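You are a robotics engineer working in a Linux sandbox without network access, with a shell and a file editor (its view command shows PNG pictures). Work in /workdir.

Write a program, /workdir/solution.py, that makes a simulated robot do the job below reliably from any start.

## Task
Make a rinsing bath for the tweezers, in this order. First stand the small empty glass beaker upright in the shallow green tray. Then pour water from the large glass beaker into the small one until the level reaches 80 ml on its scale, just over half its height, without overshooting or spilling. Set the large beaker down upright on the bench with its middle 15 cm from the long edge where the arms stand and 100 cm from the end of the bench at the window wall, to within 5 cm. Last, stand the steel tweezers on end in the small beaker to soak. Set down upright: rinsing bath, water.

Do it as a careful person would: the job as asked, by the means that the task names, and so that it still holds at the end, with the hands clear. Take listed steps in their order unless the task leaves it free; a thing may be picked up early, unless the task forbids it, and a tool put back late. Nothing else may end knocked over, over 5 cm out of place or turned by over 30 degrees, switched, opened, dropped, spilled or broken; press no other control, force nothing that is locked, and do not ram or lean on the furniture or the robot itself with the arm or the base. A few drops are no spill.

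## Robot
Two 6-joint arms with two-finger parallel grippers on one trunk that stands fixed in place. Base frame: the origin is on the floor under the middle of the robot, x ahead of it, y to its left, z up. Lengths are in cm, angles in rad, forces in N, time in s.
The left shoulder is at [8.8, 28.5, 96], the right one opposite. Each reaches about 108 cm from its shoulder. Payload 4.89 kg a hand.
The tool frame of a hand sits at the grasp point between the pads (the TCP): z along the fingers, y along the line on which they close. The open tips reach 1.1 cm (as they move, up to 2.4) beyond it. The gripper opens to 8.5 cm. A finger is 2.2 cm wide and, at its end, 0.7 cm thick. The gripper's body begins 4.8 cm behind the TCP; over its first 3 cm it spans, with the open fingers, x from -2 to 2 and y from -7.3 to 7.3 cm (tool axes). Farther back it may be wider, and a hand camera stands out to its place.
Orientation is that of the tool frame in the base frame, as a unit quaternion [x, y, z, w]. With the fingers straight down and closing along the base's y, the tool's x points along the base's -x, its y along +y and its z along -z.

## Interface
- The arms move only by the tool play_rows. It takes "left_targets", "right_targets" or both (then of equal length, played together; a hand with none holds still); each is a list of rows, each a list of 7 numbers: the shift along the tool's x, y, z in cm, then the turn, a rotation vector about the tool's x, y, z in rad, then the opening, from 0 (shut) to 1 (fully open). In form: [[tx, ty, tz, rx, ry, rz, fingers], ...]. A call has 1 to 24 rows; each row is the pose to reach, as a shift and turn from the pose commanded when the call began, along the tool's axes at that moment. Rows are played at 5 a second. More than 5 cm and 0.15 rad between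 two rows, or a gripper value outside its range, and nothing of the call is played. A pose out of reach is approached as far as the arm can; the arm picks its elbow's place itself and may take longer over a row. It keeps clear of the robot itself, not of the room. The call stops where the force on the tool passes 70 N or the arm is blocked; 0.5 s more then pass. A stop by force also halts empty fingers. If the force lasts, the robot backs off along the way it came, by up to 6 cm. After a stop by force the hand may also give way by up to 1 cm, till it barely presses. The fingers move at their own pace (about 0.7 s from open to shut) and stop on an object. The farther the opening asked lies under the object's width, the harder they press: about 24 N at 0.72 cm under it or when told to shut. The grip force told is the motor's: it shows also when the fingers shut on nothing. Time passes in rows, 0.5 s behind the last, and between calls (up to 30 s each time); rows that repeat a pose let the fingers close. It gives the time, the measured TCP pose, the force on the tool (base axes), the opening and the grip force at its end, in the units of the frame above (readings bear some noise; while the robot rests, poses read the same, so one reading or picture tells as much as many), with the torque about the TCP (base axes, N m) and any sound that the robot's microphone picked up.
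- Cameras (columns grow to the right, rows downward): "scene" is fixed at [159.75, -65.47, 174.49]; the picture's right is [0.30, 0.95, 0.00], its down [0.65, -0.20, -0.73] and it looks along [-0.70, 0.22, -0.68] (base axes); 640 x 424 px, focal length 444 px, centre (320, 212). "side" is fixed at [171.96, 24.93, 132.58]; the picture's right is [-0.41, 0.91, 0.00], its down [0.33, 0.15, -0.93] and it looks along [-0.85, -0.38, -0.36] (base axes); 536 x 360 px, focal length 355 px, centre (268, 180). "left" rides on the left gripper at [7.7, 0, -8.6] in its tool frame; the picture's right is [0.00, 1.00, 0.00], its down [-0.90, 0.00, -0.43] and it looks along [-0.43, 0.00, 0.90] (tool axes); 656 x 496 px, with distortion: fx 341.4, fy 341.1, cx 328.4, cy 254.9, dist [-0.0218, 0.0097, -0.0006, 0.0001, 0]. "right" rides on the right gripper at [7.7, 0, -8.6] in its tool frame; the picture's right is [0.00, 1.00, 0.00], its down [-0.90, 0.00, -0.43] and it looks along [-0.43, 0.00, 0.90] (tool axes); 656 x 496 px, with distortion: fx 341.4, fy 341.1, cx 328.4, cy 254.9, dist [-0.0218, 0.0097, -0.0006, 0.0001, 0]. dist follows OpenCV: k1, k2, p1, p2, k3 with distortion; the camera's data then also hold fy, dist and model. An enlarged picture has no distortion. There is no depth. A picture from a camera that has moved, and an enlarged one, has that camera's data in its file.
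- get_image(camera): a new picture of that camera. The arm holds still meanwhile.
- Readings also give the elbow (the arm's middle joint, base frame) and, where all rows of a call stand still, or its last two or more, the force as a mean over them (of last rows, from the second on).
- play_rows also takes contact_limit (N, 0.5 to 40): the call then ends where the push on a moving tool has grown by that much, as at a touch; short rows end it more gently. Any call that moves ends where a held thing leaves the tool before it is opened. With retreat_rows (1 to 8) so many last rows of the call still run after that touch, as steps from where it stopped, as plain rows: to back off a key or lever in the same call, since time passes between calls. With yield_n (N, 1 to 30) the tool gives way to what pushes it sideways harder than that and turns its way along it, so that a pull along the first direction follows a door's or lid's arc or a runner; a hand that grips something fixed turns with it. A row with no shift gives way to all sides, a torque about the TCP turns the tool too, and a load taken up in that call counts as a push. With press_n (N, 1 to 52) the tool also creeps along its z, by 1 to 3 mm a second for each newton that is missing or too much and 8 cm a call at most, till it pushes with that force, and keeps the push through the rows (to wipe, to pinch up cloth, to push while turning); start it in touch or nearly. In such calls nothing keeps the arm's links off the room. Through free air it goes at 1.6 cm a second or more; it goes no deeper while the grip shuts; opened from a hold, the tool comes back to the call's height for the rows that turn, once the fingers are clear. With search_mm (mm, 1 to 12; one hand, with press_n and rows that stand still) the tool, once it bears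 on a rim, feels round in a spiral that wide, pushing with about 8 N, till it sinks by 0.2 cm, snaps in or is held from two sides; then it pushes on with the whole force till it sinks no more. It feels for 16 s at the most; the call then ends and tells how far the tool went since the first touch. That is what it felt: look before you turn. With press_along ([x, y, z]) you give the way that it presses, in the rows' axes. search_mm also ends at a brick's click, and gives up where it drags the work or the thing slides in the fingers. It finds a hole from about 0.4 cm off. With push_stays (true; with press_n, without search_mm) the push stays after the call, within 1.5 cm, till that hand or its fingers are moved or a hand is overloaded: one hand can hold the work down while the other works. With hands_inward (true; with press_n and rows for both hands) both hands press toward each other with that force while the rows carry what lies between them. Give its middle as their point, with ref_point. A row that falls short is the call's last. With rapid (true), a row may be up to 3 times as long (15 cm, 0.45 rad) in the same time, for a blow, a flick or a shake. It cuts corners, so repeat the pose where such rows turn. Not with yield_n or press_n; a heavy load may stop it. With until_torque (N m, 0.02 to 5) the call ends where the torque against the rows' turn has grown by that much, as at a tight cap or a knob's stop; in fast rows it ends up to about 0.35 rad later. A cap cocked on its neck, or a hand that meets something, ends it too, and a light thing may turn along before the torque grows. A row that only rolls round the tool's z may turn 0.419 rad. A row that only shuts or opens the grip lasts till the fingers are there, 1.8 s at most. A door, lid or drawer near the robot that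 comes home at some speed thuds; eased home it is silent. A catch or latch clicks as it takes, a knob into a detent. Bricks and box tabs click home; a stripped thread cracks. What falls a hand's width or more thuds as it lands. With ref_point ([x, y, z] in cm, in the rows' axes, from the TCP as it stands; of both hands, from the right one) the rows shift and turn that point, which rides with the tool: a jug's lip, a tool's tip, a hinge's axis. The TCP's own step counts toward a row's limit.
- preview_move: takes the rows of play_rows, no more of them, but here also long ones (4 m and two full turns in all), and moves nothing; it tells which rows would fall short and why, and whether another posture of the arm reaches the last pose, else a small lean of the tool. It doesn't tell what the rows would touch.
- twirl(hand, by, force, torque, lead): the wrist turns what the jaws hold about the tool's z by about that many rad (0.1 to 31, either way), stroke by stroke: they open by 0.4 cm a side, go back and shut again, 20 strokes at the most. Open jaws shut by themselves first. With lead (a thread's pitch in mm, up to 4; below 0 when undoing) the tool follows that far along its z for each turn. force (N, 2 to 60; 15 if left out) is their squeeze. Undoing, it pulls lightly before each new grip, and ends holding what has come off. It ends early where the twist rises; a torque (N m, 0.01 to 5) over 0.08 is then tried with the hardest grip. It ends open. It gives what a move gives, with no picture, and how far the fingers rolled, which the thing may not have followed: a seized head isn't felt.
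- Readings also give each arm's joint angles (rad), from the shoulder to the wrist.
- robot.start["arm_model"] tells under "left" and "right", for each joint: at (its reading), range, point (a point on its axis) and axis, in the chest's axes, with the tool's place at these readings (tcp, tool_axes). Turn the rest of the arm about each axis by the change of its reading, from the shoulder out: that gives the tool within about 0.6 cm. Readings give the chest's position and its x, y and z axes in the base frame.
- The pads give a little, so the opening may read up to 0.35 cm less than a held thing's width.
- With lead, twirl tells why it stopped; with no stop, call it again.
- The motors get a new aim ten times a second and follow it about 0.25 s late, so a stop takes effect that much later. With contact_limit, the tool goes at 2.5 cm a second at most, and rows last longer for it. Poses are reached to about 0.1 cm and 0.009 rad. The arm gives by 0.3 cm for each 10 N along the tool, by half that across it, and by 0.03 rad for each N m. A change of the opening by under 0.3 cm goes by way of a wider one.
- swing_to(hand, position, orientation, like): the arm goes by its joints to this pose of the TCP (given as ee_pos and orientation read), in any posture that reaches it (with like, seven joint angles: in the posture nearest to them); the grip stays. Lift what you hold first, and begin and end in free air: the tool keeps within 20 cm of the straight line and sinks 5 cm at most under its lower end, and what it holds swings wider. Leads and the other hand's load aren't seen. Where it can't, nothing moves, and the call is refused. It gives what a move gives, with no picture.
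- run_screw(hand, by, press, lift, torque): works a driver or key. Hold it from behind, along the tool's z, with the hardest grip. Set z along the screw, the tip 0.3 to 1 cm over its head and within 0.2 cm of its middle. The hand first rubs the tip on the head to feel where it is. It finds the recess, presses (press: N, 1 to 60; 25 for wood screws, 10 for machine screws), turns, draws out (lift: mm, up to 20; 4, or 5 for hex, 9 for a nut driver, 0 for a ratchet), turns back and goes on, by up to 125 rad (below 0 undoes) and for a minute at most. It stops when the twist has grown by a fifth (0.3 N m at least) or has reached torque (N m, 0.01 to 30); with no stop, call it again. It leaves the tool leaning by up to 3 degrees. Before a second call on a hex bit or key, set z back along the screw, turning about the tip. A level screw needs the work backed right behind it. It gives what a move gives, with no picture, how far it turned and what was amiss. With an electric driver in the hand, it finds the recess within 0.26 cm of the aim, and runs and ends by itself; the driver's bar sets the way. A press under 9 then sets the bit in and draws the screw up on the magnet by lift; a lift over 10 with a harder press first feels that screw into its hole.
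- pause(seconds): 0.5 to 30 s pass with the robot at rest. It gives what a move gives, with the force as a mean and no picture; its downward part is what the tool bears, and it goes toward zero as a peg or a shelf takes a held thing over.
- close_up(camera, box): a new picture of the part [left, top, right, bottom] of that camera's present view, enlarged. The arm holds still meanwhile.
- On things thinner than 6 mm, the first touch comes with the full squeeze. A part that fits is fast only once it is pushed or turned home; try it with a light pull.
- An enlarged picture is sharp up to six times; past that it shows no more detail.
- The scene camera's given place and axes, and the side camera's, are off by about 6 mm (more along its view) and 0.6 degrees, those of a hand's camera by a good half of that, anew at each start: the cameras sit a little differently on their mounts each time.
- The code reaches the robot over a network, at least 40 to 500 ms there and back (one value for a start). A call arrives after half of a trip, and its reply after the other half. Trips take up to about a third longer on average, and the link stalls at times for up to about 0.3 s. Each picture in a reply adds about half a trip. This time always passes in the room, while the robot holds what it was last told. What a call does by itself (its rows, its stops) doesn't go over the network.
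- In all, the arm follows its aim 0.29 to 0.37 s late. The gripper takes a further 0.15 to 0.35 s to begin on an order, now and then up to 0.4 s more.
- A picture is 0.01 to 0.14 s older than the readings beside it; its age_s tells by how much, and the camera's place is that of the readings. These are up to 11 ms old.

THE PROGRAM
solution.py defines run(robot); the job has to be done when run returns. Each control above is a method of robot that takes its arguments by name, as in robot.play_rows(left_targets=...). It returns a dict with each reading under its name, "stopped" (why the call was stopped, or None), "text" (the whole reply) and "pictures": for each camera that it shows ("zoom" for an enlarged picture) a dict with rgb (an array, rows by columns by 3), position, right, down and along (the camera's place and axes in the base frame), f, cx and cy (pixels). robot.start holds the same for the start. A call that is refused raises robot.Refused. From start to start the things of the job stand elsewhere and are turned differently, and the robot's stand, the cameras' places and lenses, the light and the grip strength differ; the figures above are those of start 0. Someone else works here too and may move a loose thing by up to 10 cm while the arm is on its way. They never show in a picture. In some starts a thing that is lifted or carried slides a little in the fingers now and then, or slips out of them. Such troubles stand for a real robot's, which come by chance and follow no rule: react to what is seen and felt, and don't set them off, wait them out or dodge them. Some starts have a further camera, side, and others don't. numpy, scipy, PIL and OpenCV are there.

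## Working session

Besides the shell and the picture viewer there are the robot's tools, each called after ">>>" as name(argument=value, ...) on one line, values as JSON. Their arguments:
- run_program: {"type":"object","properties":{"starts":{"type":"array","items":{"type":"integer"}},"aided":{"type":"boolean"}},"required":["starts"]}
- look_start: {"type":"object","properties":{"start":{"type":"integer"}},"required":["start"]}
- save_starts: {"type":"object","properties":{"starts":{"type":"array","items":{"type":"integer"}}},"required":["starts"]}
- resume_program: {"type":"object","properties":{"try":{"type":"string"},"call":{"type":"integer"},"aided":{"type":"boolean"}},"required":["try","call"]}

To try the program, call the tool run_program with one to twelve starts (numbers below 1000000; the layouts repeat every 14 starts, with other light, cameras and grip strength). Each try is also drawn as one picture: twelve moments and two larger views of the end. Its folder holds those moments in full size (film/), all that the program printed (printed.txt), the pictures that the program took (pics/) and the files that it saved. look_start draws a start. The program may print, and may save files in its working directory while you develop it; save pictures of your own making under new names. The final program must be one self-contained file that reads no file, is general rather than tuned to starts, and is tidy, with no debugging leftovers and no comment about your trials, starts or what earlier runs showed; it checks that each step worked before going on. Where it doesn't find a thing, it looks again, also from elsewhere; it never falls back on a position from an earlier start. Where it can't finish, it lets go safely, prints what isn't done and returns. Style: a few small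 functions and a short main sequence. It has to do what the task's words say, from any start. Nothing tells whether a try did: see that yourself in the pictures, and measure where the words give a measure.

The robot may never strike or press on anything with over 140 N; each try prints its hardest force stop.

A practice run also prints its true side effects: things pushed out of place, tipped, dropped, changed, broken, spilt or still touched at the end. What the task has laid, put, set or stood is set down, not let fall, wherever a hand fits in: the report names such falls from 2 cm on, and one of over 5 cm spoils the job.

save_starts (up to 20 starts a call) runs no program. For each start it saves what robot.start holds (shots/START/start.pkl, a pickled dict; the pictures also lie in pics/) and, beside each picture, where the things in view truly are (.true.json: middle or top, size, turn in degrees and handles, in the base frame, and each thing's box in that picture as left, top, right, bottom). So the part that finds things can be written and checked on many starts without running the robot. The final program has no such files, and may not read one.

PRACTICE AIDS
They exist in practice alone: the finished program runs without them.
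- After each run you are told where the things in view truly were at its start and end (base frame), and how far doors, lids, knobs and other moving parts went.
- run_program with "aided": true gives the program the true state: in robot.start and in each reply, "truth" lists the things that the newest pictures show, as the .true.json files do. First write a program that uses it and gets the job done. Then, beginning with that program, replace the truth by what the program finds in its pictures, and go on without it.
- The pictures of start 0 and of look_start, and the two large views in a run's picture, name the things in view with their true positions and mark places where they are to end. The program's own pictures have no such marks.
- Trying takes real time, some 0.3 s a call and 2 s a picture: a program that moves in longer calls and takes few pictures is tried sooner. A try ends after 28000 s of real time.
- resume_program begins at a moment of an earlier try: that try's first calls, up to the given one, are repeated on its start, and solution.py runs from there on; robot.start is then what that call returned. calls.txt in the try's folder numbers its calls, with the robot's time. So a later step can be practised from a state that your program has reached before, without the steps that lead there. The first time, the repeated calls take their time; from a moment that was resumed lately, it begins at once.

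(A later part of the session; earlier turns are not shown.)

```bash
cd /workdir && cat dev/main.py | sed -n 1,330p
```

```text
"""Makes a rinsing bath for the tweezers.

The left hand stands the small beaker in the tray, pours from the large one and sets that down.
The right hand watches the level and then stands the tweezers in the bath. All things are found
with the hand cameras; glass is found by laying its known outline over the edges in a picture.

Lengths are in cm. A pose is (x, y, z, yaw, tilt): at a positive tilt the fingers lean from
straight down toward the heading given by the yaw, with the camera beneath them.
"""
from collections import namedtuple
from types import SimpleNamespace

import cv2
import numpy as np
from scipy import ndimage, optimize
from scipy.spatial import cKDTree
from scipy.spatial.transform import Rotation

rad = np.radians

# A beaker is gripped `depth` under its rim, with the hand at the tilt `lean`.
Beaker = namedtuple('Beaker', 'name radius height spout depth lean')
# A thing in the hand: its origin (a beaker's rim, the tweezers' tips) in the tool frame,
# and the hand's tilt at which it stands upright.
Hold = namedtuple('Hold', 'origin lean')

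SMALL = Beaker('small beaker', 2.72, 6.95, 0.34, 2.6, 0.0)
LARGE = Beaker('large beaker', 3.42, 9.5, 0.42, 3.2, rad(20))
BENCH = 75.0
TRAY_FLOOR = BENCH + 0.4
TRAY_HALF, TRAY_HEIGHT = np.array([5.42, 4.42]), 2.6
BATH_RIM = TRAY_FLOOR + SMALL.height
BATH_BOTTOM = BATH_RIM - 6.5
ML_PER_CM, ML_PER_DEGREE = 21.7, 5.5
LEVEL = 80.0
GOAL = (15.0, 100.0)
TWEEZERS = 11.8
CAMERA, PAD_CORNER = np.array([7.7, 0.0, -8.6]), np.array([-1.1, 0.0, 2.4])
FREE_AIR, TRAVEL = 90.5, 93.5
ATTEMPTS = 6


class Setback(Exception):
    """A step did not go as it should."""


def expect(condition, trouble):
    if not condition:
        raise Setback(trouble)


# ---------------------------------------------------------------- geometry

def heading(angle):
    return np.stack([np.cos(angle), np.sin(angle)], -1)


def at_height(xy, z):
    return np.stack(np.broadcast_arrays(xy[..., 0], xy[..., 1], z), -1)


def circle(centre, radius, z, count=48):
    around = heading(np.linspace(0, 2 * np.pi, count, endpoint=False))
    return at_height(np.asarray(centre)[..., None, :] + radius * around, z)


def cylinder(centre, radius, bottom, top):
    return circle(centre, radius, np.linspace(bottom, top, 10)[:, None], 24).reshape(-1, 3)


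def grid(centre, half, step):
    ticks = [c + np.arange(-h, h + 1e-6, s) for c, h, s in np.broadcast(centre, half, step)]
    return np.stack(np.meshgrid(*ticks, indexing='ij'), -1)


def peak(places, scores):
    best = np.unravel_index(np.argmax(scores), scores.shape)
    return places[best], float(scores[best])


def search(score, place, *stages):
    """The best place and its score, on ever finer grids given as (half width, step)."""
    for half, step in stages:
        places = grid(place, half, step)
        place, value = peak(places, score(places))
    return place, value


def tool_axes(yaw, tilt):
    return Rotation.from_euler('ZY', [yaw, np.pi - tilt]).as_matrix()


def pose_for(point, yaw, tilt, offset):
    """The pose that brings a point of the tool frame, `offset`, to `point`."""
    return np.r_[point - tool_axes(yaw, tilt) @ offset, yaw, tilt]


def view_pose(target, yaw, slant, distance):
    ray = np.r_[np.sin(slant) * heading(yaw), -np.cos(slant)]
    return pose_for(target - distance * ray, yaw, slant - rad(25.5), CAMERA)


def carry_pose(hold, point, yaw, tip=0.0, part=(0, 0, 0)):
    """The pose that brings a part of the held thing to `point`, tipped toward the heading."""
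    return pose_for(point, yaw, hold.lean - tip, hold.origin + tool_axes(0, hold.lean).T @ part)


def above(pose, z=TRAVEL):
    return np.r_[pose[:2], z, pose[3:]]


def eased(count, stay=0):
    """Steps from 0 to 1 that start and stop softly, and then stay."""
    return (1 - np.cos(np.pi * np.minimum(np.arange(1, count + stay + 1) / count, 1))) / 2


def clearance(pose, gap, clutter):
    """The room between the hand, taken as a set of balls, and the clutter's points."""
    side = np.array([(0, gap / 2 + 0.3, 0.8, 0.9), (0, gap / 2 + 0.5, -1.3, 1.0),
                     (0, gap / 2 + 1.6, -3.6, 1.7), (0, gap / 4 + 2.7, -7.5, 2.5)])
    middle = [(0, 0, -8, 3.7), (0, 0, -13, 4.3), (0, 0, -18, 4.3), (0, 0, -24, 6), (8.2, 0, -9.6, 3)]
    balls = np.vstack([side, side * [1, -1, 1, 1], middle])
    centres = pose[:3] + balls[:, :3] @ tool_axes(*pose[3:]).T
    return np.min(cKDTree(clutter).query(centres)[0] - balls[:, 3])


# ---------------------------------------------------------------- pictures

class View:
    """A hand camera's picture, with the camera's place corrected for its mount."""

    def __init__(self, picture, mount, gap=None):
        axes = np.column_stack([picture['right'], picture['down'], picture['along']])
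        self.eye = picture['position'] + axes @ mount[:3]
        self.axes = axes @ Rotation.from_rotvec(mount[3:]).as_matrix()
        self.picture, self.rgb, self.gap = picture, picture['rgb'], gap
        self.focal = float(picture['f']), float(picture.get('fy', picture['f']))
        self.centre = float(picture['cx']), float(picture['cy'])
        self.distortion = np.asarray(picture.get('dist', np.zeros(5)), float)
        self.edges = {}

    def pixels(self, points):
        """Columns and rows of the points, and whether they are seen past the empty fingers."""
        local = (points - self.eye).astype('f4') @ self.axes.astype('f4')
        x, y = (local[..., i] / np.maximum(local[..., 2], 0.1) for i in (0, 1))
        r2 = np.minimum(x * x + y * y, 2)
        scale = 1 + r2 * (float(self.distortion[0]) + r2 * float(self.distortion[1]))
        u, v = self.centre[0] + self.focal[0] * x * scale, self.centre[1] + self.focal[1] * y * scale
        seen = (u > 1) & (u < self.rgb.shape[1] - 2) & (v > 1) & (v < self.rgb.shape[0] - 2)
        if self.gap is not None:
            beside = (y > np.clip(0.8 * abs(x) - 0.25, 0.1, 0.38)) & (abs(x) > 0.04 * self.gap - 0.05)
            seen &= ~beside & (y < 0.6)
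        return u, v, seen

    def rays(self, pixels):
        lens = np.diag([*self.focal, 1.0])
        lens[:2, 2] = self.centre
        xy = cv2.undistortPoints(pixels[:, None], lens, self.distortion)[:, 0]
        rays = np.c_[xy, np.ones(len(xy))] @ self.axes.T
        return rays / np.linalg.norm(rays, axis=1, keepdims=True)

    def colours(self, points):
        u, v, seen = self.pixels(points)
        planes = [ndimage.map_coordinates(self.rgb[..., i], [v, u], 'f4', order=1) for i in range(3)]
        return np.stack(planes, -1), seen

    def brightness(self, points):
        """How many times brighter than the bare bench the points look."""
        rgb, seen = self.colours(points)
        return rgb.max(-1) / np.median(self.rgb[::8, ::8].max(-1)), seen

    def match(self, curves, blur=1.0):
        """For each point of the curves, how well an edge runs along there, from -1 to 1."""
        if blur not in self.edges:
            image = cv2.GaussianBlur(np.sqrt(self.rgb.astype('f4') + 8), (0, 0), 0.8)
            slope = cv2.Sobel(image, -1, 1, 0) + 1j * cv2.Sobel(image, -1, 0, 1)
            turn, power = (ndimage.gaussian_filter(a.sum(2), blur) for a in (slope ** 2, abs(slope) ** 2))
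            self.edges[blur] = turn / (power + 4 * np.median(power) + 1e-6)
        u, v, seen = self.pixels(curves)
        along = np.gradient(u + 1j * v, axis=-1) ** 2
        edges = ndimage.map_coordinates(self.edges[blur], [v, u], order=1)
        return -(edges * along.conj()).real / (abs(along) + 1e-9) * seen


def calibrate(pictures):
    """The camera's shift and turn on its mount that make the rays to the same features meet."""
    sift = cv2.SIFT_create(2500, contrastThreshold=0.015, enable_precise_upscale=True)
    features = [sift.detectAndCompute(cv2.cvtColor(p['rgb'], cv2.COLOR_RGB2GRAY), None) for p in pictures]
    pairs = []
    for i, j in zip(*np.triu_indices(len(pictures), 1)):
        matches = cv2.BFMatcher().knnMatch(features[i][1], features[j][1], k=2)
        spots = np.reshape([(features[i][0][m.queryIdx].pt, features[j][0][m.trainIdx].pt)
                            for m, n in matches if m.distance < 0.75 * n.distance], (-1, 2, 2))
        spots = spots[np.linalg.norm(spots[:, 0] - spots[:, 1], axis=1) > 4]
        if len(spots):
            pairs.append((i, j, spots))

    def misses(mount):
        views = [View(p, mount) for p in pictures]
        errors = [mount[:3] / 0.6, mount[3:] / 0.012]
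        for i, j, spots in pairs:
            a, b, base = views[i].rays(spots[:, 0]), views[j].rays(spots[:, 1]), views[j].eye - views[i].eye
            size = np.hypot(*(np.linalg.norm(np.cross(base, ray), axis=1) for ray in (a, b)))
            errors.append(views[i].focal[0] * np.cross(a, b) @ base / (size + 1e-9))
        return np.concatenate(errors)

    mount = np.zeros(6)
    for scale in (3, 0.4):
        mount = optimize.least_squares(misses, mount, loss='cauchy', f_scale=scale,
                                       x_scale=[1] * 3 + [0.02] * 3).x
    return mount


# ---------------------------------------------------------------- the arms

class Arm:
    def __init__(self, robot, name):
        self.robot, self.name = robot, name
        self.side = 1 if name == 'left' else -1
        self.home = np.array([42, 48 * self.side, 108, 0, 0], float)
        self.opening, self.mount = 1.0, np.zeros(6)
        self.hold = self.source = None
        self.read(robot.start)
        self.first_picture = robot.start['pictures'][name]
        self.first_place = self.position, self.axes

    def read(self, reply):
        self.position = np.array(reply[self.name + '_ee_pos'], float)
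        self.axes = Rotation.from_quat(reply[self.name + '_orientation']).as_matrix()
        self.gap = reply[self.name + '_finger_gap']
        yaw, tilt = np.arctan2(-self.axes[0, 1], self.axes[1, 1]), np.arctan2(*-self.axes[2, [0, 2]])
        self.pose = self.unwound(np.r_[self.position, yaw, tilt])
        return reply

    def unwound(self, pose):
        """The same pose with its yaw within half a turn of the middle of the wrist's range."""
        wrist = pose[:2] - 24.2 * tool_axes(*pose[3:])[:2, 2] - (6, 42 * self.side)
        middle = np.arctan2(wrist[1], wrist[0]) + self.side * np.arcsin(13.3 / max(np.hypot(*wrist), 14))
        return np.r_[pose[:3], middle + (pose[3] - middle + np.pi) % (2 * np.pi) - np.pi, pose[4]]

    def targets(self, poses):
        rows = [[*self.axes.T @ (pose[:3] - self.position),
                 *Rotation.from_matrix(self.axes.T @ tool_axes(*pose[3:])).as_rotvec(), self.opening]
                for pose in poses]
        return {self.name + '_targets': np.array(rows).tolist()}

    def reaches(self, poses):
        stops = [self.pose] + [self.unwound(pose) for pose in poses]
        legs = [np.linspace(a, b, 24 // len(poses) + 1)[1:] for a, b in zip(stops, stops[1:])]
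        try:
            return 'every row is in reach' in self.robot.preview_move(**self.targets(np.vstack(legs)))['text']
        except self.robot.Refused:
            return False

    def play(self, poses, **options):
        """Plays the poses; tells whether a touch, where one was felt for, ended them early."""
        for first in range(0, len(poses), 24):
            reply = self.read(self.robot.play_rows(**self.targets(poses[first:first + 24]), **options))
            if self.hold and self.gap < 8.5 * self.opening + 0.12:
                self.hold = None
                raise Setback(f'the load has slipped out of the {self.name} hand')
            if reply['stopped']:
                expect('contact_limit' in options, f"the {self.name} arm stopped: {reply['stopped']}")
                return True
        return False

    def go(self, pose, pace=1.0):
        """Moves straight to the pose, easing in and out."""
        way = self.unwound(pose) - self.pose
        count = int(3 + max(np.linalg.norm(way[:3]) / 5, np.linalg.norm(way[3:]) / 0.16) / pace)
        self.play(self.pose + eased(count, 2)[:, None] * way, rapid=True)
        expect(np.linalg.norm(self.position - pose[:3]) < 1, f'the {self.name} hand fell short of its aim')

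    def travel(self, pose, pace=1.0):
        """Goes to the pose by way of the free air over the things on the bench."""
        if self.pose[2] < FREE_AIR:
            self.go(above(self.pose), 0.4)
        if pose[2] < FREE_AIR:
            self.go(above(pose), pace)
        self.go(pose, 0.5 if pose[2] < FREE_AIR else pace)

    def feel_to(self, pose, step=0.5, force=4.0):
        """Moves slowly toward the pose; tells whether it touched something on the way."""
        way = self.unwound(pose) - self.pose
        count = int(np.linalg.norm(way[:3]) / step) + 2
        return self.play(self.pose + np.linspace(0, 1, count)[1:, None] * way, contact_limit=force)

    def grip(self, gap):
        self.opening = min(gap / 8.5, 1.0)
        self.play([self.pose] * 2)

    def lower(self, pose):
        """Lowers the held thing till it stands, at about that pose."""
        self.travel(above(pose), 0.5)
        return self.feel_to(above(pose, pose[2] + 1.2)) or self.feel_to(above(pose, pose[2] - 1.5), 0.2)

    def release(self):
        self.hold = None
        self.grip(self.gap + 1.8)

    def park(self):
        self.travel(self.home)
        if self.opening < 1:
            self.grip(8.5)

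    def back_off(self):
        """Puts what the hand holds back where it came from, and gets out of the way."""
        if self.hold:
            self.lower(carry_pose(self.hold, *self.source))
            self.release()
        elif self.pose[2] < FREE_AIR:
            self.release()
        self.park()

    def look(self, points=None, past_fingers=True):
        """A new view; given points, an enlarged one that takes them in."""
        gap = self.gap if past_fingers else None
        if points is None:
            return View(self.robot.get_image(camera=self.name)['pictures'][self.name], self.mount, gap)
        position, axes = self.first_place
        whole = View(self.first_picture, self.mount)
        u, v, _ = whole.pixels((points - self.position) @ self.axes @ axes.T + position)
        size = np.array(whole.rgb.shape[1::-1])
        half = np.minimum(size, size * max(np.ptp(u) / size[0], np.ptp(v) / size[1], 0.25)) / 2
        middle = np.clip([(u.min() + u.max()) / 2, (v.min() + v.max()) / 2], half, size - half)
        box = [int(c) for c in (*(middle - half), *(middle + half))]
        return View(self.robot.close_up(camera=self.name, box=box)['pictures']['zoom'], self.mount, gap)

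    def choose(self, options, clutter=None, gap=8.5):
        """The index of the first option (a list of poses) in reach among those with most room."""
```

```bash
cd /workdir && cat dev/main.py | sed -n 331,620p
```

```text
        room = [1.5 if clutter is None else min(1.5, *(clearance(pose, gap, clutter) for pose in poses))
                for poses in options]
        note('room', np.round(room, 1))  #D
        for i in np.argsort(-np.round(room, 1), kind='stable'):
            first = options[i][0]
            if room[i] > -1 and self.reaches([first if first[2] > FREE_AIR else above(first), *options[i]]):
                note('chose', i)  #D
                return i
        raise Setback(f'the {self.name} hand finds no free way to its work')

    def go_to_view(self, target, yaws, slant, distance):
        """Points the camera at the target from the first of these sides that is in reach."""
        poses = [view_pose(target, yaw, slant, distance) for yaw in yaws]
        self.travel(poses[self.choose([[pose] for pose in poses])])


# ---------------------------------------------------------------- finding things

class Bench:
    """The bench's front corner at the window wall, and the directions of its edges."""

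    def __init__(self, views):
        self.corner, self.inward, self.along = max(
            (self.front_edge(views, angle) for angle in rad(np.arange(-6, 6.1, 0.5))), key=lambda e: e[0])[1:]
        ticks = np.arange(-110, 0, 0.25)[::-1]
        strip = at_height(self.place(np.arange(1, 6, 0.5), ticks[:, None]), BENCH)
        light = np.min([np.where(seen, rgb.mean(-1), np.inf).min(1)
                        for rgb, seen in (view.colours(strip) for view in views)], 0)
        seen = np.isfinite(light)
        expect(seen.sum() > 120, "the bench's edge is not in sight")
        dark = light < 1.8 * np.median(light[seen][:100])
        last = np.argmax(np.cumsum(seen * (2 * dark - 1)))
        expect(seen[last:last + 12].all(), "the bench's end is not in sight")
        self.corner = self.place(0, ticks[last] - 0.5)

    @staticmethod
    def front_edge(views, angle):
        """The strongest step from the light floor to the dark top at this angle."""
        inward, along, ticks = heading(angle), heading(angle - np.pi / 2), np.arange(22, 80, 0.25)
        points = at_height(ticks[:, None, None] * inward + np.arange(-70, 70.0)[:, None] * along, BENCH)
        light = np.hstack([np.where(seen, np.log(rgb.mean(-1) + 5), np.nan)
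                           for rgb, seen in (view.colours(points) for view in views)])
        steps = np.nansum(np.clip(light[:-4] - light[4:], -0.4, 0.4), 1)
        offset, strength = peak(ticks[2:-2], ndimage.uniform_filter1d(steps, 3))
        return strength, offset * inward, inward, along

    def place(self, from_edge, from_end):
        return self.corner + np.multiply.outer(from_edge, self.inward) + np.multiply.outer(from_end, self.along)


def beaker_match(view, kind, xy, floor, blur):
    rim, foot = circle(xy, kind.radius, floor + kind.height), circle(xy, kind.radius - 0.08, floor)
    return 0.75 * view.match(rim, blur).mean(-1) + 0.25 * view.match(foot, blur).mean(-1)


def find_beaker(scan, kind, apart_from=None):
    """The place where the views best show a beaker's rim and foot round see-through glass."""
    def score(xy):
        total = count = 0
        for view in scan.views:
            light, seen = view.brightness(circle(xy, kind.radius, BENCH + kind.height, 16))
            total += beaker_match(view, kind, xy, BENCH, 1.0) - 0.4 * (seen * (light > 2.2)).mean(-1)
            count += seen.mean(-1)
        free = 1 if apart_from is None else np.linalg.norm(xy - apart_from, axis=-1) > 6
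        return free * total / np.maximum(count, 1.3)

    xy, value = search(score, scan.centre, (scan.half, 0.3), (0.3, 0.1))
    _g = grid(scan.centre, scan.half, 0.3)  #D
    note('find', kind.name, xy, value, 'next', score(_g)[np.linalg.norm(_g - xy, axis=-1) > 6].max())  #D
    expect(value > 0.28, f'the {kind.name} is not in sight')
    return xy


def measure_beaker(view, kind, xy, floor):
    """The exact place of a beaker that a close view should show at about xy."""
    found, value = search(lambda p: beaker_match(view, kind, p, floor, 3.0), xy, (1.0, 0.05))
    note('measure', kind.name, found, found - xy, value)  #D
    expect(value > 0.45, f'the {kind.name} is not where it was seen')
    return found


def find_spout(view, kind, xy):
    angles, span = rad(np.arange(0, 360, 2.0)), rad(np.linspace(-20, 20, 21))
    bulge = kind.spout * np.exp(-abs(span / rad(13)) ** 1.5)
    out, back = (view.match(at_height(xy + (kind.radius + r[:, None]) * heading(angles[:, None] + span),
                                      BENCH + kind.height), 2.0).mean(-1)
                 for r in (bulge, 1.12 * kind.spout - bulge))
    angle, value = peak(angles, out - back)
    note('spout', np.degrees(angle), value, (out - back)[np.cos(angles - angle) < 0.87].max())  #D
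    return angle, value


def find_tray(views, centre, half):
    """The middle of the green tray: first by its colour, then by its rim."""
    xy = grid(centre, half, 0.5)
    shown = [view.colours(at_height(xy, BENCH + 1)) for view in views]
    green = sum(seen * np.clip((rgb[..., 1] - rgb[..., ::2].max(-1)) / (rgb[..., 1] + 15), 0, 0.45)
                for rgb, seen in shown) / np.maximum(sum(seen for _, seen in shown), 1)
    middle, amount = peak(xy, ndimage.uniform_filter(green, 15, mode='constant'))
    side = 1 + 1j * np.linspace(-0.8, 0.8, 10)
    sides = np.array([side * 1j ** k for k in range(4)])
    sides = sides.real * TRAY_HALF[0] + 1j * sides.imag * TRAY_HALF[1]

    def score(places):
        x, y, angle = (places[..., i, None, None] for i in range(3))
        rim = x + 1j * y + sides * np.exp(1j * angle)
        rim = at_height(np.stack([rim.real, rim.imag], -1), BENCH + TRAY_HEIGHT)
        count = sum(view.pixels(rim)[2].mean((-1, -2)) for view in views)
        return sum(view.match(rim).mean((-1, -2)) for view in views) / np.maximum(count, 1)

    place, value = search(score, [*middle, 0], ([2, 2, 1.6], [0.25, 0.25, 0.08]), ([0.3, 0.3, 0.08], [0.06, 0.06, 0.016]))
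    note('tray', place, value, amount)  #D
    expect(amount > 0.12 and value > 0.4, 'the tray is not in sight')
    return place[:2]


def tweezers_pattern(angle, step):
    """A filter for two bright legs that meet toward the heading, with bare bench round them."""
    xy = grid([0, 0], 7.6, step)
    along, across, end = xy @ heading(angle), abs(xy @ heading(angle + np.pi / 2)), TWEEZERS / 2
    off_leg = across - np.interp(along, [-end, end], [0.55, 0.03])
    legs = np.exp(-(off_leg / 0.16) ** 2) * (abs(along) < end)
    around = (abs(along) < end + 1.3) & (off_leg < 1.1) & ((off_leg > 0.4) | (abs(along) > end + 0.2))
    beyond = around & (off_leg < 0.3)
    return (legs / legs.sum() - 0.8 * around / around.sum() - 0.2 * beyond / beyond.sum()).astype('f4')


def find_tweezers(views, centre, half, step, angles):
    """The middle of the lying tweezers and the heading from their tips to their joint."""
    xy = grid(centre, half, step)
    ridges = count = 0
    for view in views:
        rgb, seen = view.colours(at_height(xy, BENCH + 0.6))
        ground = ndimage.grey_opening(rgb.min(-1), int(0.8 / step))
        ridges, count = ridges + seen * np.clip((rgb.min(-1) - ground) / (ground + 10), 0, 1), count + seen
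    ridges = ndimage.grey_dilation((ridges / np.maximum(count, 1)).astype('f4'), round(0.15 / step))
    fits = [(*peak(xy, cv2.filter2D(ridges, -1, tweezers_pattern(a, step), borderType=cv2.BORDER_CONSTANT)), a)
            for a in angles]
    middle, value, angle = max(fits, key=lambda fit: fit[1])
    note('tweezers', middle, np.degrees(angle), value)  #D
    expect(value > 0.45, 'the tweezers are not in sight')
    return middle, angle


def find_clutter(scan, bench):
    """Points in the room over the bench that none of the views shows to be empty."""
    xy = grid(scan.centre, scan.half + 6, 1.0)
    points = at_height(xy[..., None, :], BENCH + np.arange(1.5, 10))
    light, seen = (np.array(a) for a in zip(*(view.brightness(points) for view in scan.views)))
    filled = (~seen | (light > 1.6)).all(0) & seen.any(0) & ((xy - bench.corner) @ bench.inward > 2)[..., None]
    return points[ndimage.binary_opening(np.cumprod(filled, -1), np.ones((2, 2, 1)))]


def apart(points, xy, distance):
    return points[np.linalg.norm(points[:, :2] - xy, axis=1) > distance]


def beaker_outline(kind):
    """Rim, foot and sides of a held beaker as its own hand's camera sees them."""
    t = np.linspace(-1, 1, 24)
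    rim = [at_height(kind.radius * heading(t * np.pi / 2 + turn), 0) for turn in (0, np.pi)]
    foot = at_height(kind.radius * heading(np.pi + 1.1 * t), -kind.height)
    sides = [at_height(1.02 * kind.radius * heading(rad(a)), -kind.height * (0.65 + 0.3 * t)) for a in (-110, 110)]
    return np.array([*rim, foot, *sides])


def tweezers_outline(start, end):
    """The two long edges of the upright tweezers, between these distances from their tips."""
    z = np.linspace(start, end, 40)
    half = np.interp(z, [0, 2, 3.5, 6], [0.07, 0.25, 0.34, 0.4])
    return np.array([np.c_[side * half, 0 * z, z] for side in (-1, 1)])


def moved(points, shifts):
    """The points tipped about the y axis and shifted, once for each (x, y, z, tip)."""
    x, y, z, tip = (shifts[(..., i) + (None,) * (points.ndim - 1)] for i in range(4))
    ahead, up = points[..., 0], points[..., 2]
    return np.stack([x + np.cos(tip) * ahead + np.sin(tip) * up, y + points[..., 1],
                     z - np.sin(tip) * ahead + np.cos(tip) * up], -1)


def fit_hold(arm, hold, view, outline, play):
    """How a thing sits in the fingers, where it may have turned and slid by up to `play`."""
    upright = tool_axes(0, hold.lean)
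    origin = upright @ hold.origin

    def score(shifts):
        curves = arm.position + moved(origin + outline, shifts) @ (upright @ arm.axes.T)
        return view.match(curves, 2.0).mean((-1, -2)) - 0.25 * abs(shifts[..., 3]) - 0.02 * abs(shifts[..., 2])

    shift, value = search(score, [0, 0, -play / 3, 0], ([1.2, 0.15, play * 2 / 3, 0.3], [0.15, 0.15, 0.15, 0.02]),
                          ([0.15, 0.15, 0.15, 0.02], [0.05, 0.05, 0.05, 0.005]))
    note('hold', arm.name, shift[:3], np.degrees(shift[3]), value, 'gap', arm.gap)  #D
    if np.linalg.norm(shift[[0, 2]]) < 0.4 and abs(shift[3]) < rad(2.5):
        return hold, value
    return Hold(moved(origin, shift) @ upright, hold.lean + shift[3]), value


def find_surface(view, xy, radius, heights, blur):
    """The height of a water surface, by its near and far edge, and how well they show."""
    rings = circle(xy, radius, heights[:, None], 72)
    facing = (rings[0, :, :2] - xy) @ (view.eye[:2] - xy) / radius / np.linalg.norm(view.eye[:2] - xy)
    return peak(heights, view.match(rings, blur)[:, abs(facing) > 0.35].mean(1))


def water_kept(tip):
    """The ml that stay in the large beaker when it is tipped that far."""
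    x = np.linspace(-3.4, 3.4, 201)
    depth = np.maximum(9.3 - np.multiply.outer(np.tan(tip), 3.4 - x), 0)
    return (2 * np.sqrt(np.maximum(3.4 ** 2 - x * x, 0)) * depth).sum(-1) * (x[1] - x[0])


def tip_to_keep(water):
    tips = rad(np.arange(85, 20, -0.5))
    return np.interp(water, water_kept(tips), tips)


# ---------------------------------------------------------------- parts of the steps

def scan_bench(arm, bench, attempt):
    """Looks over the arm's part of the bench from two sides; from other places at each attempt."""
    centre = bench.place(16, 92 - 26 * arm.side + (0, 0, 0, 14, -14, 0)[attempt])
    scan = SimpleNamespace(views=[], centre=centre, half=np.array([21.0, 30.0]))
    for yaw in arm.side * rad([15, -65]) + rad((0, 0, 35, -20, 20, -35)[attempt]):
        arm.go_to_view(at_height(centre, BENCH), yaw + rad([0, 25, -25, 50, -50]), rad(15), 42)
        scan.views.append(arm.look())
    return scan


def look_down_at(arm, kind, xy, floor):
    """A close view into a beaker, and the beaker's exact place."""
    rim = floor + kind.height
    arm.go_to_view(at_height(xy, rim), [arm.pose[3], *rad([-30, 60, -110, 110])], rad(8), 21)
    view = arm.look(cylinder(xy, kind.radius + 2, floor, rim))
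    return view, measure_beaker(view, kind, xy, floor)


def find_bath(arm, scan):
    return look_down_at(arm, SMALL, find_tray(scan.views, scan.centre, scan.half), TRAY_FLOOR)[1]


def bath_points(bath):
    return np.vstack([cylinder(bath, SMALL.radius, BENCH, BATH_RIM), cylinder(bath, 6.5, BENCH, BENCH + TRAY_HEIGHT)])


def take_beaker(arm, kind, xy, clutter):
    """Grips a beaker across its spout and lifts it; gives the view from just before the grip."""
    view, xy = look_down_at(arm, kind, xy, BENCH)
    spout, distinct = find_spout(view, kind, xy)
    expect(kind is SMALL or distinct > 0.35, "the large beaker's spout is not clear to see")
    hold, rim = Hold(tool_axes(0, kind.lean).T @ (0, 0, kind.depth), kind.lean), BENCH + kind.height
    yaws = spout + rad([0, 8, -8] if kind is LARGE else [0, 180, 25, -25, 155, -155, 50, -50, 130, -130])
    grasps = [carry_pose(hold, at_height(xy, rim), yaw) for yaw in yaws]
    grasp = grasps[arm.choose([[pose] for pose in grasps], apart(clutter, xy, kind.radius + 2))]
    arm.opening = 1.0
    arm.travel(above(grasp))
    expect(not arm.feel_to(above(grasp, rim + 2.8)), f'the hand met something over the {kind.name}')
    grasp[:2] = (xy + measure_beaker(arm.look(cylinder(xy, kind.radius + 1, BENCH, rim)), kind, xy, BENCH)) / 2
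    expect(not arm.feel_to(grasp), f'the hand met something beside the {kind.name}')
    arm.go(grasp)
    view = arm.look(past_fingers=False)
    seen, value = fit_hold(arm, hold, view, beaker_outline(kind), 0.9)
    expect(value > 0.55 and np.linalg.norm(seen.origin - hold.origin) < 0.8, f'the {kind.name} is not between the fingers')
    arm.grip(2 * kind.radius - 1.0)
    expect(abs(arm.gap - 2.05 * kind.radius) < 0.5, f'the fingers missed the {kind.name}')
    arm.hold, arm.source = hold, (at_height(grasp, rim), grasp[3])
    arm.go(above(grasp), 0.3)
    check_grip(arm, kind)
    return view


def follow_slide(arm, kind):
    hold, value = fit_hold(arm, arm.hold, arm.look(past_fingers=False), beaker_outline(kind), 4.5)
    expect(value > 0.5, f'the {kind.name} is not seen in the hand')
    arm.hold = hold


def check_grip(arm, kind):
    """Follows a slide of the beaker in the fingers, and makes sure that the grip is still good."""
    follow_slide(arm, kind)
    ahead, _, depth = tool_axes(0, arm.hold.lean) @ arm.hold.origin
    expect(depth > kind.depth - 1.3 and abs(ahead) < 0.9 and abs(arm.hold.lean - kind.lean) < rad(10),
           f'the {kind.name} has slid in the fingers')


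def carry_over(arm, kind, xy, floor, clutter):
    """Carries the beaker over a place, turned so that the hand has room to set it down there."""
    yaws = arm.pose[3] + rad([0, -30, 30, -60, 60, -90, 90, -120, -150])
    poses = [carry_pose(arm.hold, at_height(xy, floor + kind.height), yaw) for yaw in yaws]
    arm.travel(above(poses[arm.choose([[pose] for pose in poses], clutter)]), 0.5)
```

```bash
cd /workdir && cat dev/main.py | sed -n 621,1000p; cat dev/d.sh dev/build.sh dev/harness.py; ls; ls runs tries 2>/dev/null | tail -30
```

```text
def stand_beaker(arm, kind, xy, floor):
    """Lowers the beaker, and lets go once it is felt and seen to stand on that floor."""
    rim, yaw = at_height(xy, floor + kind.height), arm.pose[3]
    follow_slide(arm, kind)
    touched = arm.lower(carry_pose(arm.hold, rim, yaw))
    follow_slide(arm, kind)
    note('set down', touched, arm.pose[2] - carry_pose(arm.hold, rim, yaw)[2])  #D
    expect(touched and arm.pose[2] < carry_pose(arm.hold, rim, yaw)[2] + 0.75, f'the {kind.name} does not stand squarely')
    arm.release()


def pour_pose(hold, bath, yaw, tip):
    """The lip moves in over the bath's middle as the beaker tips; its wall stays off the rim."""
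    steep = max(tip, rad(48))
    ahead, rise = (np.interp(tip, [0, rad(48)], ends) for ends in ([-4.35, 0.1], [3.0, 0.0]))
    z = BATH_RIM + (0.4 + 2.95 * np.cos(steep)) / np.sin(steep) + rise
    return carry_pose(hold, at_height(bath + ahead * heading(yaw), z), yaw, tip, (3.9, 0, 0))


def tip_beaker(arm, bath, yaw, tip, rows, stay=0):
    start = arm.hold.lean - arm.pose[4]
    arm.play([pour_pose(arm.hold, bath, yaw, t) for t in start + eased(rows, stay) * (tip - start)])


def look_at_bath(arm, bath):
    """A close view of the bath from the side, and where its rim shows in it."""
    view = arm.look(cylinder(bath, SMALL.radius + 2, TRAY_FLOOR - 0.5, BATH_RIM + 2))
    xy, value = search(lambda p: view.match(circle(p, SMALL.radius, BATH_RIM, 60), 3.0).mean(-1), bath, (0.9, 0.05))
    note('bath', xy - bath, value)  #D
    expect(value > 0.3, 'the small beaker is not where it was stood')
    return view, xy


def read_level(arm, bath, low, high):
    view, xy = look_at_bath(arm, bath)
    z, value = find_surface(view, xy, 2.58, BATH_BOTTOM + np.arange(low, high, 0.5) / ML_PER_CM, 3.0)
    note('level', (z - BATH_BOTTOM) * ML_PER_CM, value)  #D
    return (z - BATH_BOTTOM) * ML_PER_CM


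def fill_bath(left, right, job, yaw, water):
    """Pours briskly, so that nothing runs down the glass, and reads the level after each portion."""
    tip_beaker(left, job.bath, yaw, tip_to_keep(water) - rad(7), 20)
    aim = LEVEL - 13 if job.level < LEVEL - 25 else LEVEL - 4
    tip = tip_to_keep(water - (aim - job.level)) + rad(2.3)
    for _ in range(6):
        check_grip(left, LARGE)
        look_at_bath(right, job.bath)
        tip_beaker(left, job.bath, yaw, tip, *((16, 8) if aim - job.level > 30 else (8, 10)))
        tip = left.hold.lean - left.pose[4]
        look_at_bath(right, job.bath)  #D
        tip_beaker(left, job.bath, yaw, tip, 1, 3)
        tip_beaker(left, job.bath, yaw, tip - rad(10), 5, 14)
        job.level = read_level(right, job.bath, max(job.level - 3, aim - 35), aim + 25)
        note('portion', np.degrees(tip), aim, job.level, water)  #D
        if job.level > LEVEL - 2.5:
            return
        aim = LEVEL + 0.5
        tip += rad((aim - job.level) / ML_PER_DEGREE)
    raise Setback('the level does not rise')


def take_tweezers(arm, scan, clutter):
    """Pinches the tweezers near their joint as one holds a pencil, with a corner of the pads."""
    middle, yaw = find_tweezers(scan.views, scan.centre, scan.half + 4, 0.15, rad(np.arange(0, 360, 4.0)))
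    holds = [Hold(PAD_CORNER + tool_axes(0, lean).T @ (-0.2, 0, 1.5 - TWEEZERS), lean) for lean in rad([60, 68, 75, 82])]

    def grasp(hold):
        return carry_pose(hold, at_height(middle - TWEEZERS / 2 * heading(yaw), BENCH + 0.4), yaw, np.pi / 2)

    hold = holds[arm.choose([[grasp(hold)] for hold in holds], apart(clutter, middle + 3 * heading(yaw), 3.5), 2.5)]
    arm.opening = 0.3
    arm.travel(above(grasp(hold), FREE_AIR + 0.5))
    for height in (3.5, 1.0):
        middle, yaw = find_tweezers([arm.look(circle(middle, 7, BENCH))], middle, 9, 0.05, yaw + rad(np.arange(-6, 6.1)))
        pose = grasp(hold)
        expect(not arm.feel_to(above(pose, pose[2] + height)), 'the hand met something over the tweezers')
    arm.feel_to(above(pose, pose[2] - 0.8), 0.12, 3.0)
    note('touch', arm.pose[2] - pose[2])  #D
    expect(arm.pose[2] < pose[2] + 0.35, 'a finger came down on something')
    arm.go(above(pose, arm.pose[2] + 0.15))
    arm.grip(0.0)
    note('pinch', arm.gap)  #D
    expect(arm.gap > 0.15, 'the fingers missed the tweezers')
    arm.hold, arm.source = hold, (at_height(middle - TWEEZERS / 2 * heading(yaw), BENCH + 0.4), yaw, np.pi / 2)
    arm.go(above(pose), 0.4)
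    arm.look()  #D


def dip_pose(hold, bath, yaw, part):
    """The tips go from over the bath's middle (0) to its bottom (1) as the tweezers lean over."""
    ahead, z, tip = (np.interp(part, [0, 0.3, 1, 1.2], values) for values in (
        [0, 0, -1.5, -1.5], [BATH_RIM + 2.5, BATH_RIM, BATH_BOTTOM, BATH_BOTTOM - 1.5], rad([14, 14, 24, 24])))
    return carry_pose(hold, at_height(bath + ahead * heading(yaw), z), yaw, tip)


def tweezers_in_bath(view, bath, yaw):
    """Whether the view shows the tweezers leaning on the bath's rim, about toward the heading."""
    outlines = moved(tweezers_outline(7.5, TWEEZERS), grid([-2, 0, 0, rad(34)], [0.6, 0.9, 0, rad(10)], [0.1, 0.3, 1, 0.02]))
    foot = at_height(bath, BATH_BOTTOM)
    values = [view.match(foot + outlines @ Rotation.from_euler('z', turn).as_matrix().T, 2.0).mean((-1, -2)).max()
              for turn in yaw + rad(np.arange(-45, 46, 9))]
    note('in bath', np.round(values, 2))  #D
    return max(values) > 0.4


# ---------------------------------------------------------------- the steps

def survey(left, right, job, attempt):
    """Finds the bench, and from the same pictures how the hand cameras sit on their mounts."""
    views = {left: [], right: []}
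    for arm in views:
        arm.go_to_view(np.array([47, 38 * arm.side, BENCH]), rad([0, 20, -20]), rad(5 + 5 * attempt), 55)
        views[arm].append(arm.look())
    edge = Bench.front_edge(views[left] + views[right], 0)[1][0]
    left.go_to_view(np.array([edge + 14, 50, BENCH]), rad([0, -20, 20]), rad(20), 55)
    views[left].append(left.look())
    bench = Bench(views[left] + views[right])
    views[right] += scan_bench(right, bench, attempt).views
    right.park()
    views[left] += scan_bench(left, bench, attempt).views
    for arm in views:
        arm.mount = calibrate([arm.first_picture] + [view.picture for view in views[arm]])
        note('mount', arm.mount)  #D
    job.bench = Bench([View(view.picture, arm.mount, arm.gap) for arm in views for view in views[arm]])
    note('bench', job.bench.corner, job.bench.inward)  #D


def stand_small_beaker(left, right, job, attempt):
    scan = scan_bench(left, job.bench, attempt)
    large = find_beaker(scan, LARGE)
    small, tray = find_beaker(scan, SMALL, large), find_tray(scan.views, scan.centre, scan.half)
    clutter = np.vstack([find_clutter(scan, job.bench), cylinder(large, LARGE.radius, BENCH, BENCH + LARGE.height)])
    take_beaker(left, SMALL, small, clutter)
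    carry_over(left, SMALL, tray, TRAY_FLOOR, apart(clutter, tray, 8))
    tray = find_tray([left.look()], tray, 16)
    stand_beaker(left, SMALL, tray, TRAY_FLOOR)
    job.bath = look_down_at(left, SMALL, tray, TRAY_FLOOR)[1]


def pour_water(left, right, job, attempt):
    scan = scan_bench(left, job.bench, attempt)
    job.bath = bath = find_bath(left, scan) if attempt else job.bath
    job.clutter = np.vstack([apart(find_clutter(scan, job.bench), bath, 8), bath_points(bath)])
    view = take_beaker(left, LARGE, find_beaker(scan, LARGE, bath), job.clutter)
    surface, value = find_surface(view, left.source[0][:2], 3.33, BENCH + np.arange(1.5, 8, 0.02), 2.0)
    note('water', surface - BENCH, value)  #D
    yaws = np.roll(rad([15, 30, 45, 0, 60, 180, 165]), -(attempt // 2))
    right.go_to_view(at_height(bath, BATH_RIM - 2.5), yaws, rad(63), 26)
    yaws = (right.pose[3] + rad([75, 90, 105, 60])) % np.pi
    yaw = yaws[left.choose([[pour_pose(left.hold, bath, yaw, rad(tip)) for tip in (0, 48, 75)] for yaw in yaws])]
    left.travel(above(pour_pose(left.hold, bath, yaw, 0)), 0.5)
    look_at_bath(right, bath)
    check_grip(left, LARGE)
    left.travel(pour_pose(left.hold, bath, yaw, 0))
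    try:
        fill_bath(left, right, job, yaw, np.pi * 3.4 ** 2 * (surface - BENCH - 0.2))
    finally:
        if left.hold:
            tip_beaker(left, bath, yaw, 0, 18)
    read_level(right, bath, 50, 110)  #D
    print(f'The level stands at {job.level:.0f} ml.')


def set_large_beaker_down(left, right, job, attempt):
    if not left.hold:
        take_beaker(left, LARGE, find_beaker(scan_bench(left, job.bench, attempt), LARGE, job.bath), job.clutter)
    if not right.reaches([above(right.pose, max(right.pose[2], TRAVEL)), right.home]):
        left.travel(above(carry_pose(left.hold, *left.source)), 0.5)
    right.park()
    goal = job.bench.place(*GOAL) + (attempt > 1) * 3 * heading(attempt * np.pi / 2)
    from_bath = np.linalg.norm(goal - job.bath)
    goal += (goal - job.bath) / from_bath * np.clip(11.5 - from_bath, 0, 4)
    carry_over(left, LARGE, goal, BENCH, job.clutter)
    stand_beaker(left, LARGE, goal, BENCH)
    left.go(above(left.pose), 0.4)
    job.large = measure_beaker(left.look(cylinder(goal, 5, BENCH, BENCH + LARGE.height)), LARGE, goal, BENCH)
    left.park()


def soak_tweezers(left, right, job, attempt):
    if attempt:
        job.bath = find_bath(left, scan_bench(left, job.bench, attempt))
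        left.park()
    bath, scan = job.bath, scan_bench(right, job.bench, attempt)
    clutter = np.vstack([apart(find_clutter(scan, job.bench), bath, 8), bath_points(bath),
                         cylinder(job.large, LARGE.radius, BENCH, BENCH + LARGE.height)])
    take_tweezers(right, scan, clutter)
    yaws = rad([45, 30, 60, 15, 75, 0, 90, 110, 130])
    yaw = yaws[right.choose([[dip_pose(right.hold, bath, yaw, part) for part in (0, 1)] for yaw in yaws],
                            apart(clutter, bath, 3), 2.0)]
    start = dip_pose(right.hold, bath, yaw, 0)
    right.go(above(right.pose, start[2] + 3), 0.5)
    right.go(above(start, start[2] + 3), 0.6)
    left.go_to_view(at_height(bath, BATH_RIM + 3), yaw + rad([-90, -110, -70, -130, 90, 110]), rad(63), 30)
    look_at_bath(left, bath)
    right.go(start, 0.5)
    region = cylinder(bath, 5, TRAY_FLOOR, BATH_RIM + 13)
    hold, value = fit_hold(right, right.hold, left.look(region), tweezers_outline(0.3, TWEEZERS - 3), 1.35)
    expect(value > 0.2, 'the tweezers are not seen in the hand')
    right.hold = hold
    right.go(dip_pose(hold, bath, yaw, 0))
    touched = right.play([dip_pose(hold, bath, yaw, part) for part in np.r_[0:0.8:0.05, 0.8:1.2:0.017]], contact_limit=2.0)
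    short = right.pose[2] - dip_pose(hold, bath, yaw, 1)[2]
    note('dip', touched, short)  #D
    left.look(region)  #D
    if short > 1.8:
        right.go(start, 0.3)
        raise Setback("the tweezers did not reach the bath's bottom")
    right.release()
    right.go(right.pose - np.r_[9 * right.axes[:, 2], 0, 0], 0.3)
    soaking = tweezers_in_bath(left.look(region), bath, yaw)
    left.park()
    right.park()
    expect(soaking, 'the tweezers are not seen in the bath')


STEPS = [('find the bench', survey),
         ('stand the small beaker in the tray', stand_small_beaker),
         ('pour water up to 80 ml', pour_water),
         ('set the large beaker down in its place', set_large_beaker_down),
         ('stand the tweezers in the bath', soak_tweezers)]


def withdraw(robot, arms):
    """Empties and parks both hands; one that finds the other in its way gets a second turn."""
    for arm in 2 * arms:
        try:
            arm.back_off()
        except (Setback, robot.Refused) as trouble:
            print(f'Backing off: {trouble}.')


def run(robot):
    arms = Arm(robot, 'left'), Arm(robot, 'right')
    job = SimpleNamespace(level=0.0)
    for number, (words, step) in enumerate(STEPS):
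        for attempt in range(ATTEMPTS):
            try:
                step(*arms, job, attempt)
                break
            except (Setback, robot.Refused) as trouble:
                print(f'Trying to {words}: {trouble}.')
                note('SETBACK', trouble)  #D
                withdraw(robot, arms)
        else:
            print('Not done:', '; '.join(words for words, _ in STEPS[number:]) + '.')
            return
    print('The rinsing bath is made.')
#!/bin/bash
grep -v "T bench\|room \[[1.5 ]*\]\|chose 0" /workdir/runs/$1/debug.txt | sed 's/\[[0-9]*\.[0-9], [0-9]*\.[0-9], [0-9]*\.[0-9]\]$//; s/  */ /g' | cut -c1-${2:-170}
#!/bin/bash
cd /workdir
if [ "$1" = final ]; then grep -v '#D$' dev/main.py > solution.py; else cat dev/main.py dev/harness.py > solution.py; fi
python3 -c "import ast;ast.parse(open('solution.py').read())" && wc -l solution.py


import pickle as _pickle, traceback as _tb
_LOG = open('debug.txt', 'w', buffering=1)
_S = dict(n=0, t=0.0, last={}, pics=[], arms=[])
def note(*a):
    with np.printoptions(precision=2, suppress=True, linewidth=200):
        print('%3d %6.1f' % (_S['n'], _S['t']), *[round(float(x), 2) if isinstance(x, (float, np.floating)) else x for x in a], file=_LOG)
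class _Proxy:
    def __init__(s, robot):
        s._r = robot; s.start = robot.start; s.Refused = robot.Refused; s._truth(robot.start)
    def _truth(s, r):
        for t in r.get('truth', []) or []:
            k = t['name']
            if k in ('small rinsing beaker', 'water beaker', 'steel tweezers', 'good cell tray', 'bench back strip'):
                if k == 'good cell tray' and 'top' not in t: continue
                v = np.r_[t.get('centre', t.get('top')), t.get('yaw', 0)]
                if k not in _S['last'] or np.abs((v - _S['last'][k])*[1, 1, 1, 0.1]).max() > 0.15:
                    _S['last'][k] = v; note('   T', k[:5], v, *[(a.name[0], round(float(a.position[2]), 1)) for a in _S['arms'] if a.hold])
    def __getattr__(s, name):
        f = getattr(s._r, name)
        def call(**kw):
            r = f(**kw)
            _S['n'] += 1; _S['t'] = r.get('time', _S['t'])
            if r.get('stopped'): note('   stopped', r['stopped'][:90])
            if name == 'preview_move' and 'every row is in reach' not in r['text']: note('   preview', r['text'][:160].replace('\n', ' '))
            for line in r.get('text', '').split('\n'):
                if name == 'play_rows' and any(w in line.lower() for w in ('sound', 'heard', 'short', 'thud', 'slid', 'slip')): note('   text', line[:200])
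            s._truth(r)
            if r.get('pictures') and name in ('get_image', 'close_up'):
                pic = next(iter(r['pictures'].values()))
                _S['pics'].append(dict(n=_S['n'], t=_S['t'], camera=kw['camera'], zoom=name == 'close_up', pic=pic, truth=r.get('truth'),
                    arms={a.name: dict(position=a.position, axes=a.axes, pose=a.pose, gap=a.gap, hold=a.hold and tuple(a.hold), mount=a.mount) for a in _S['arms']}))
            return r
        return call
_init = Arm.__init__
def _init2(self, *a):
    _init(self, *a); _S['arms'].append(self)
Arm.__init__ = _init2
_run = run
def run(robot):
    try:
        _run(_Proxy(robot))
    except Exception:
        note(_tb.format_exc()); print(_tb.format_exc()[-600:])
    note('END')
    _pickle.dump(_S['pics'], open('pics.pkl', 'wb'))
dev
pics
runs
shots
solution.py
start0
v
006_start3
007_start3
008_start0
008_start1
008_start10
008_start11
008_start13
008_start2
008_start4
008_start5
008_start6
008_start7
008_start8
008_start9
009_start0
009_start1
009_start10
009_start9
010_start10
010_start16
010_start17
010_start18
010_start19
010_start20
010_start21
010_start22
010_start25
010_start26
010_start27
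010_start9
```

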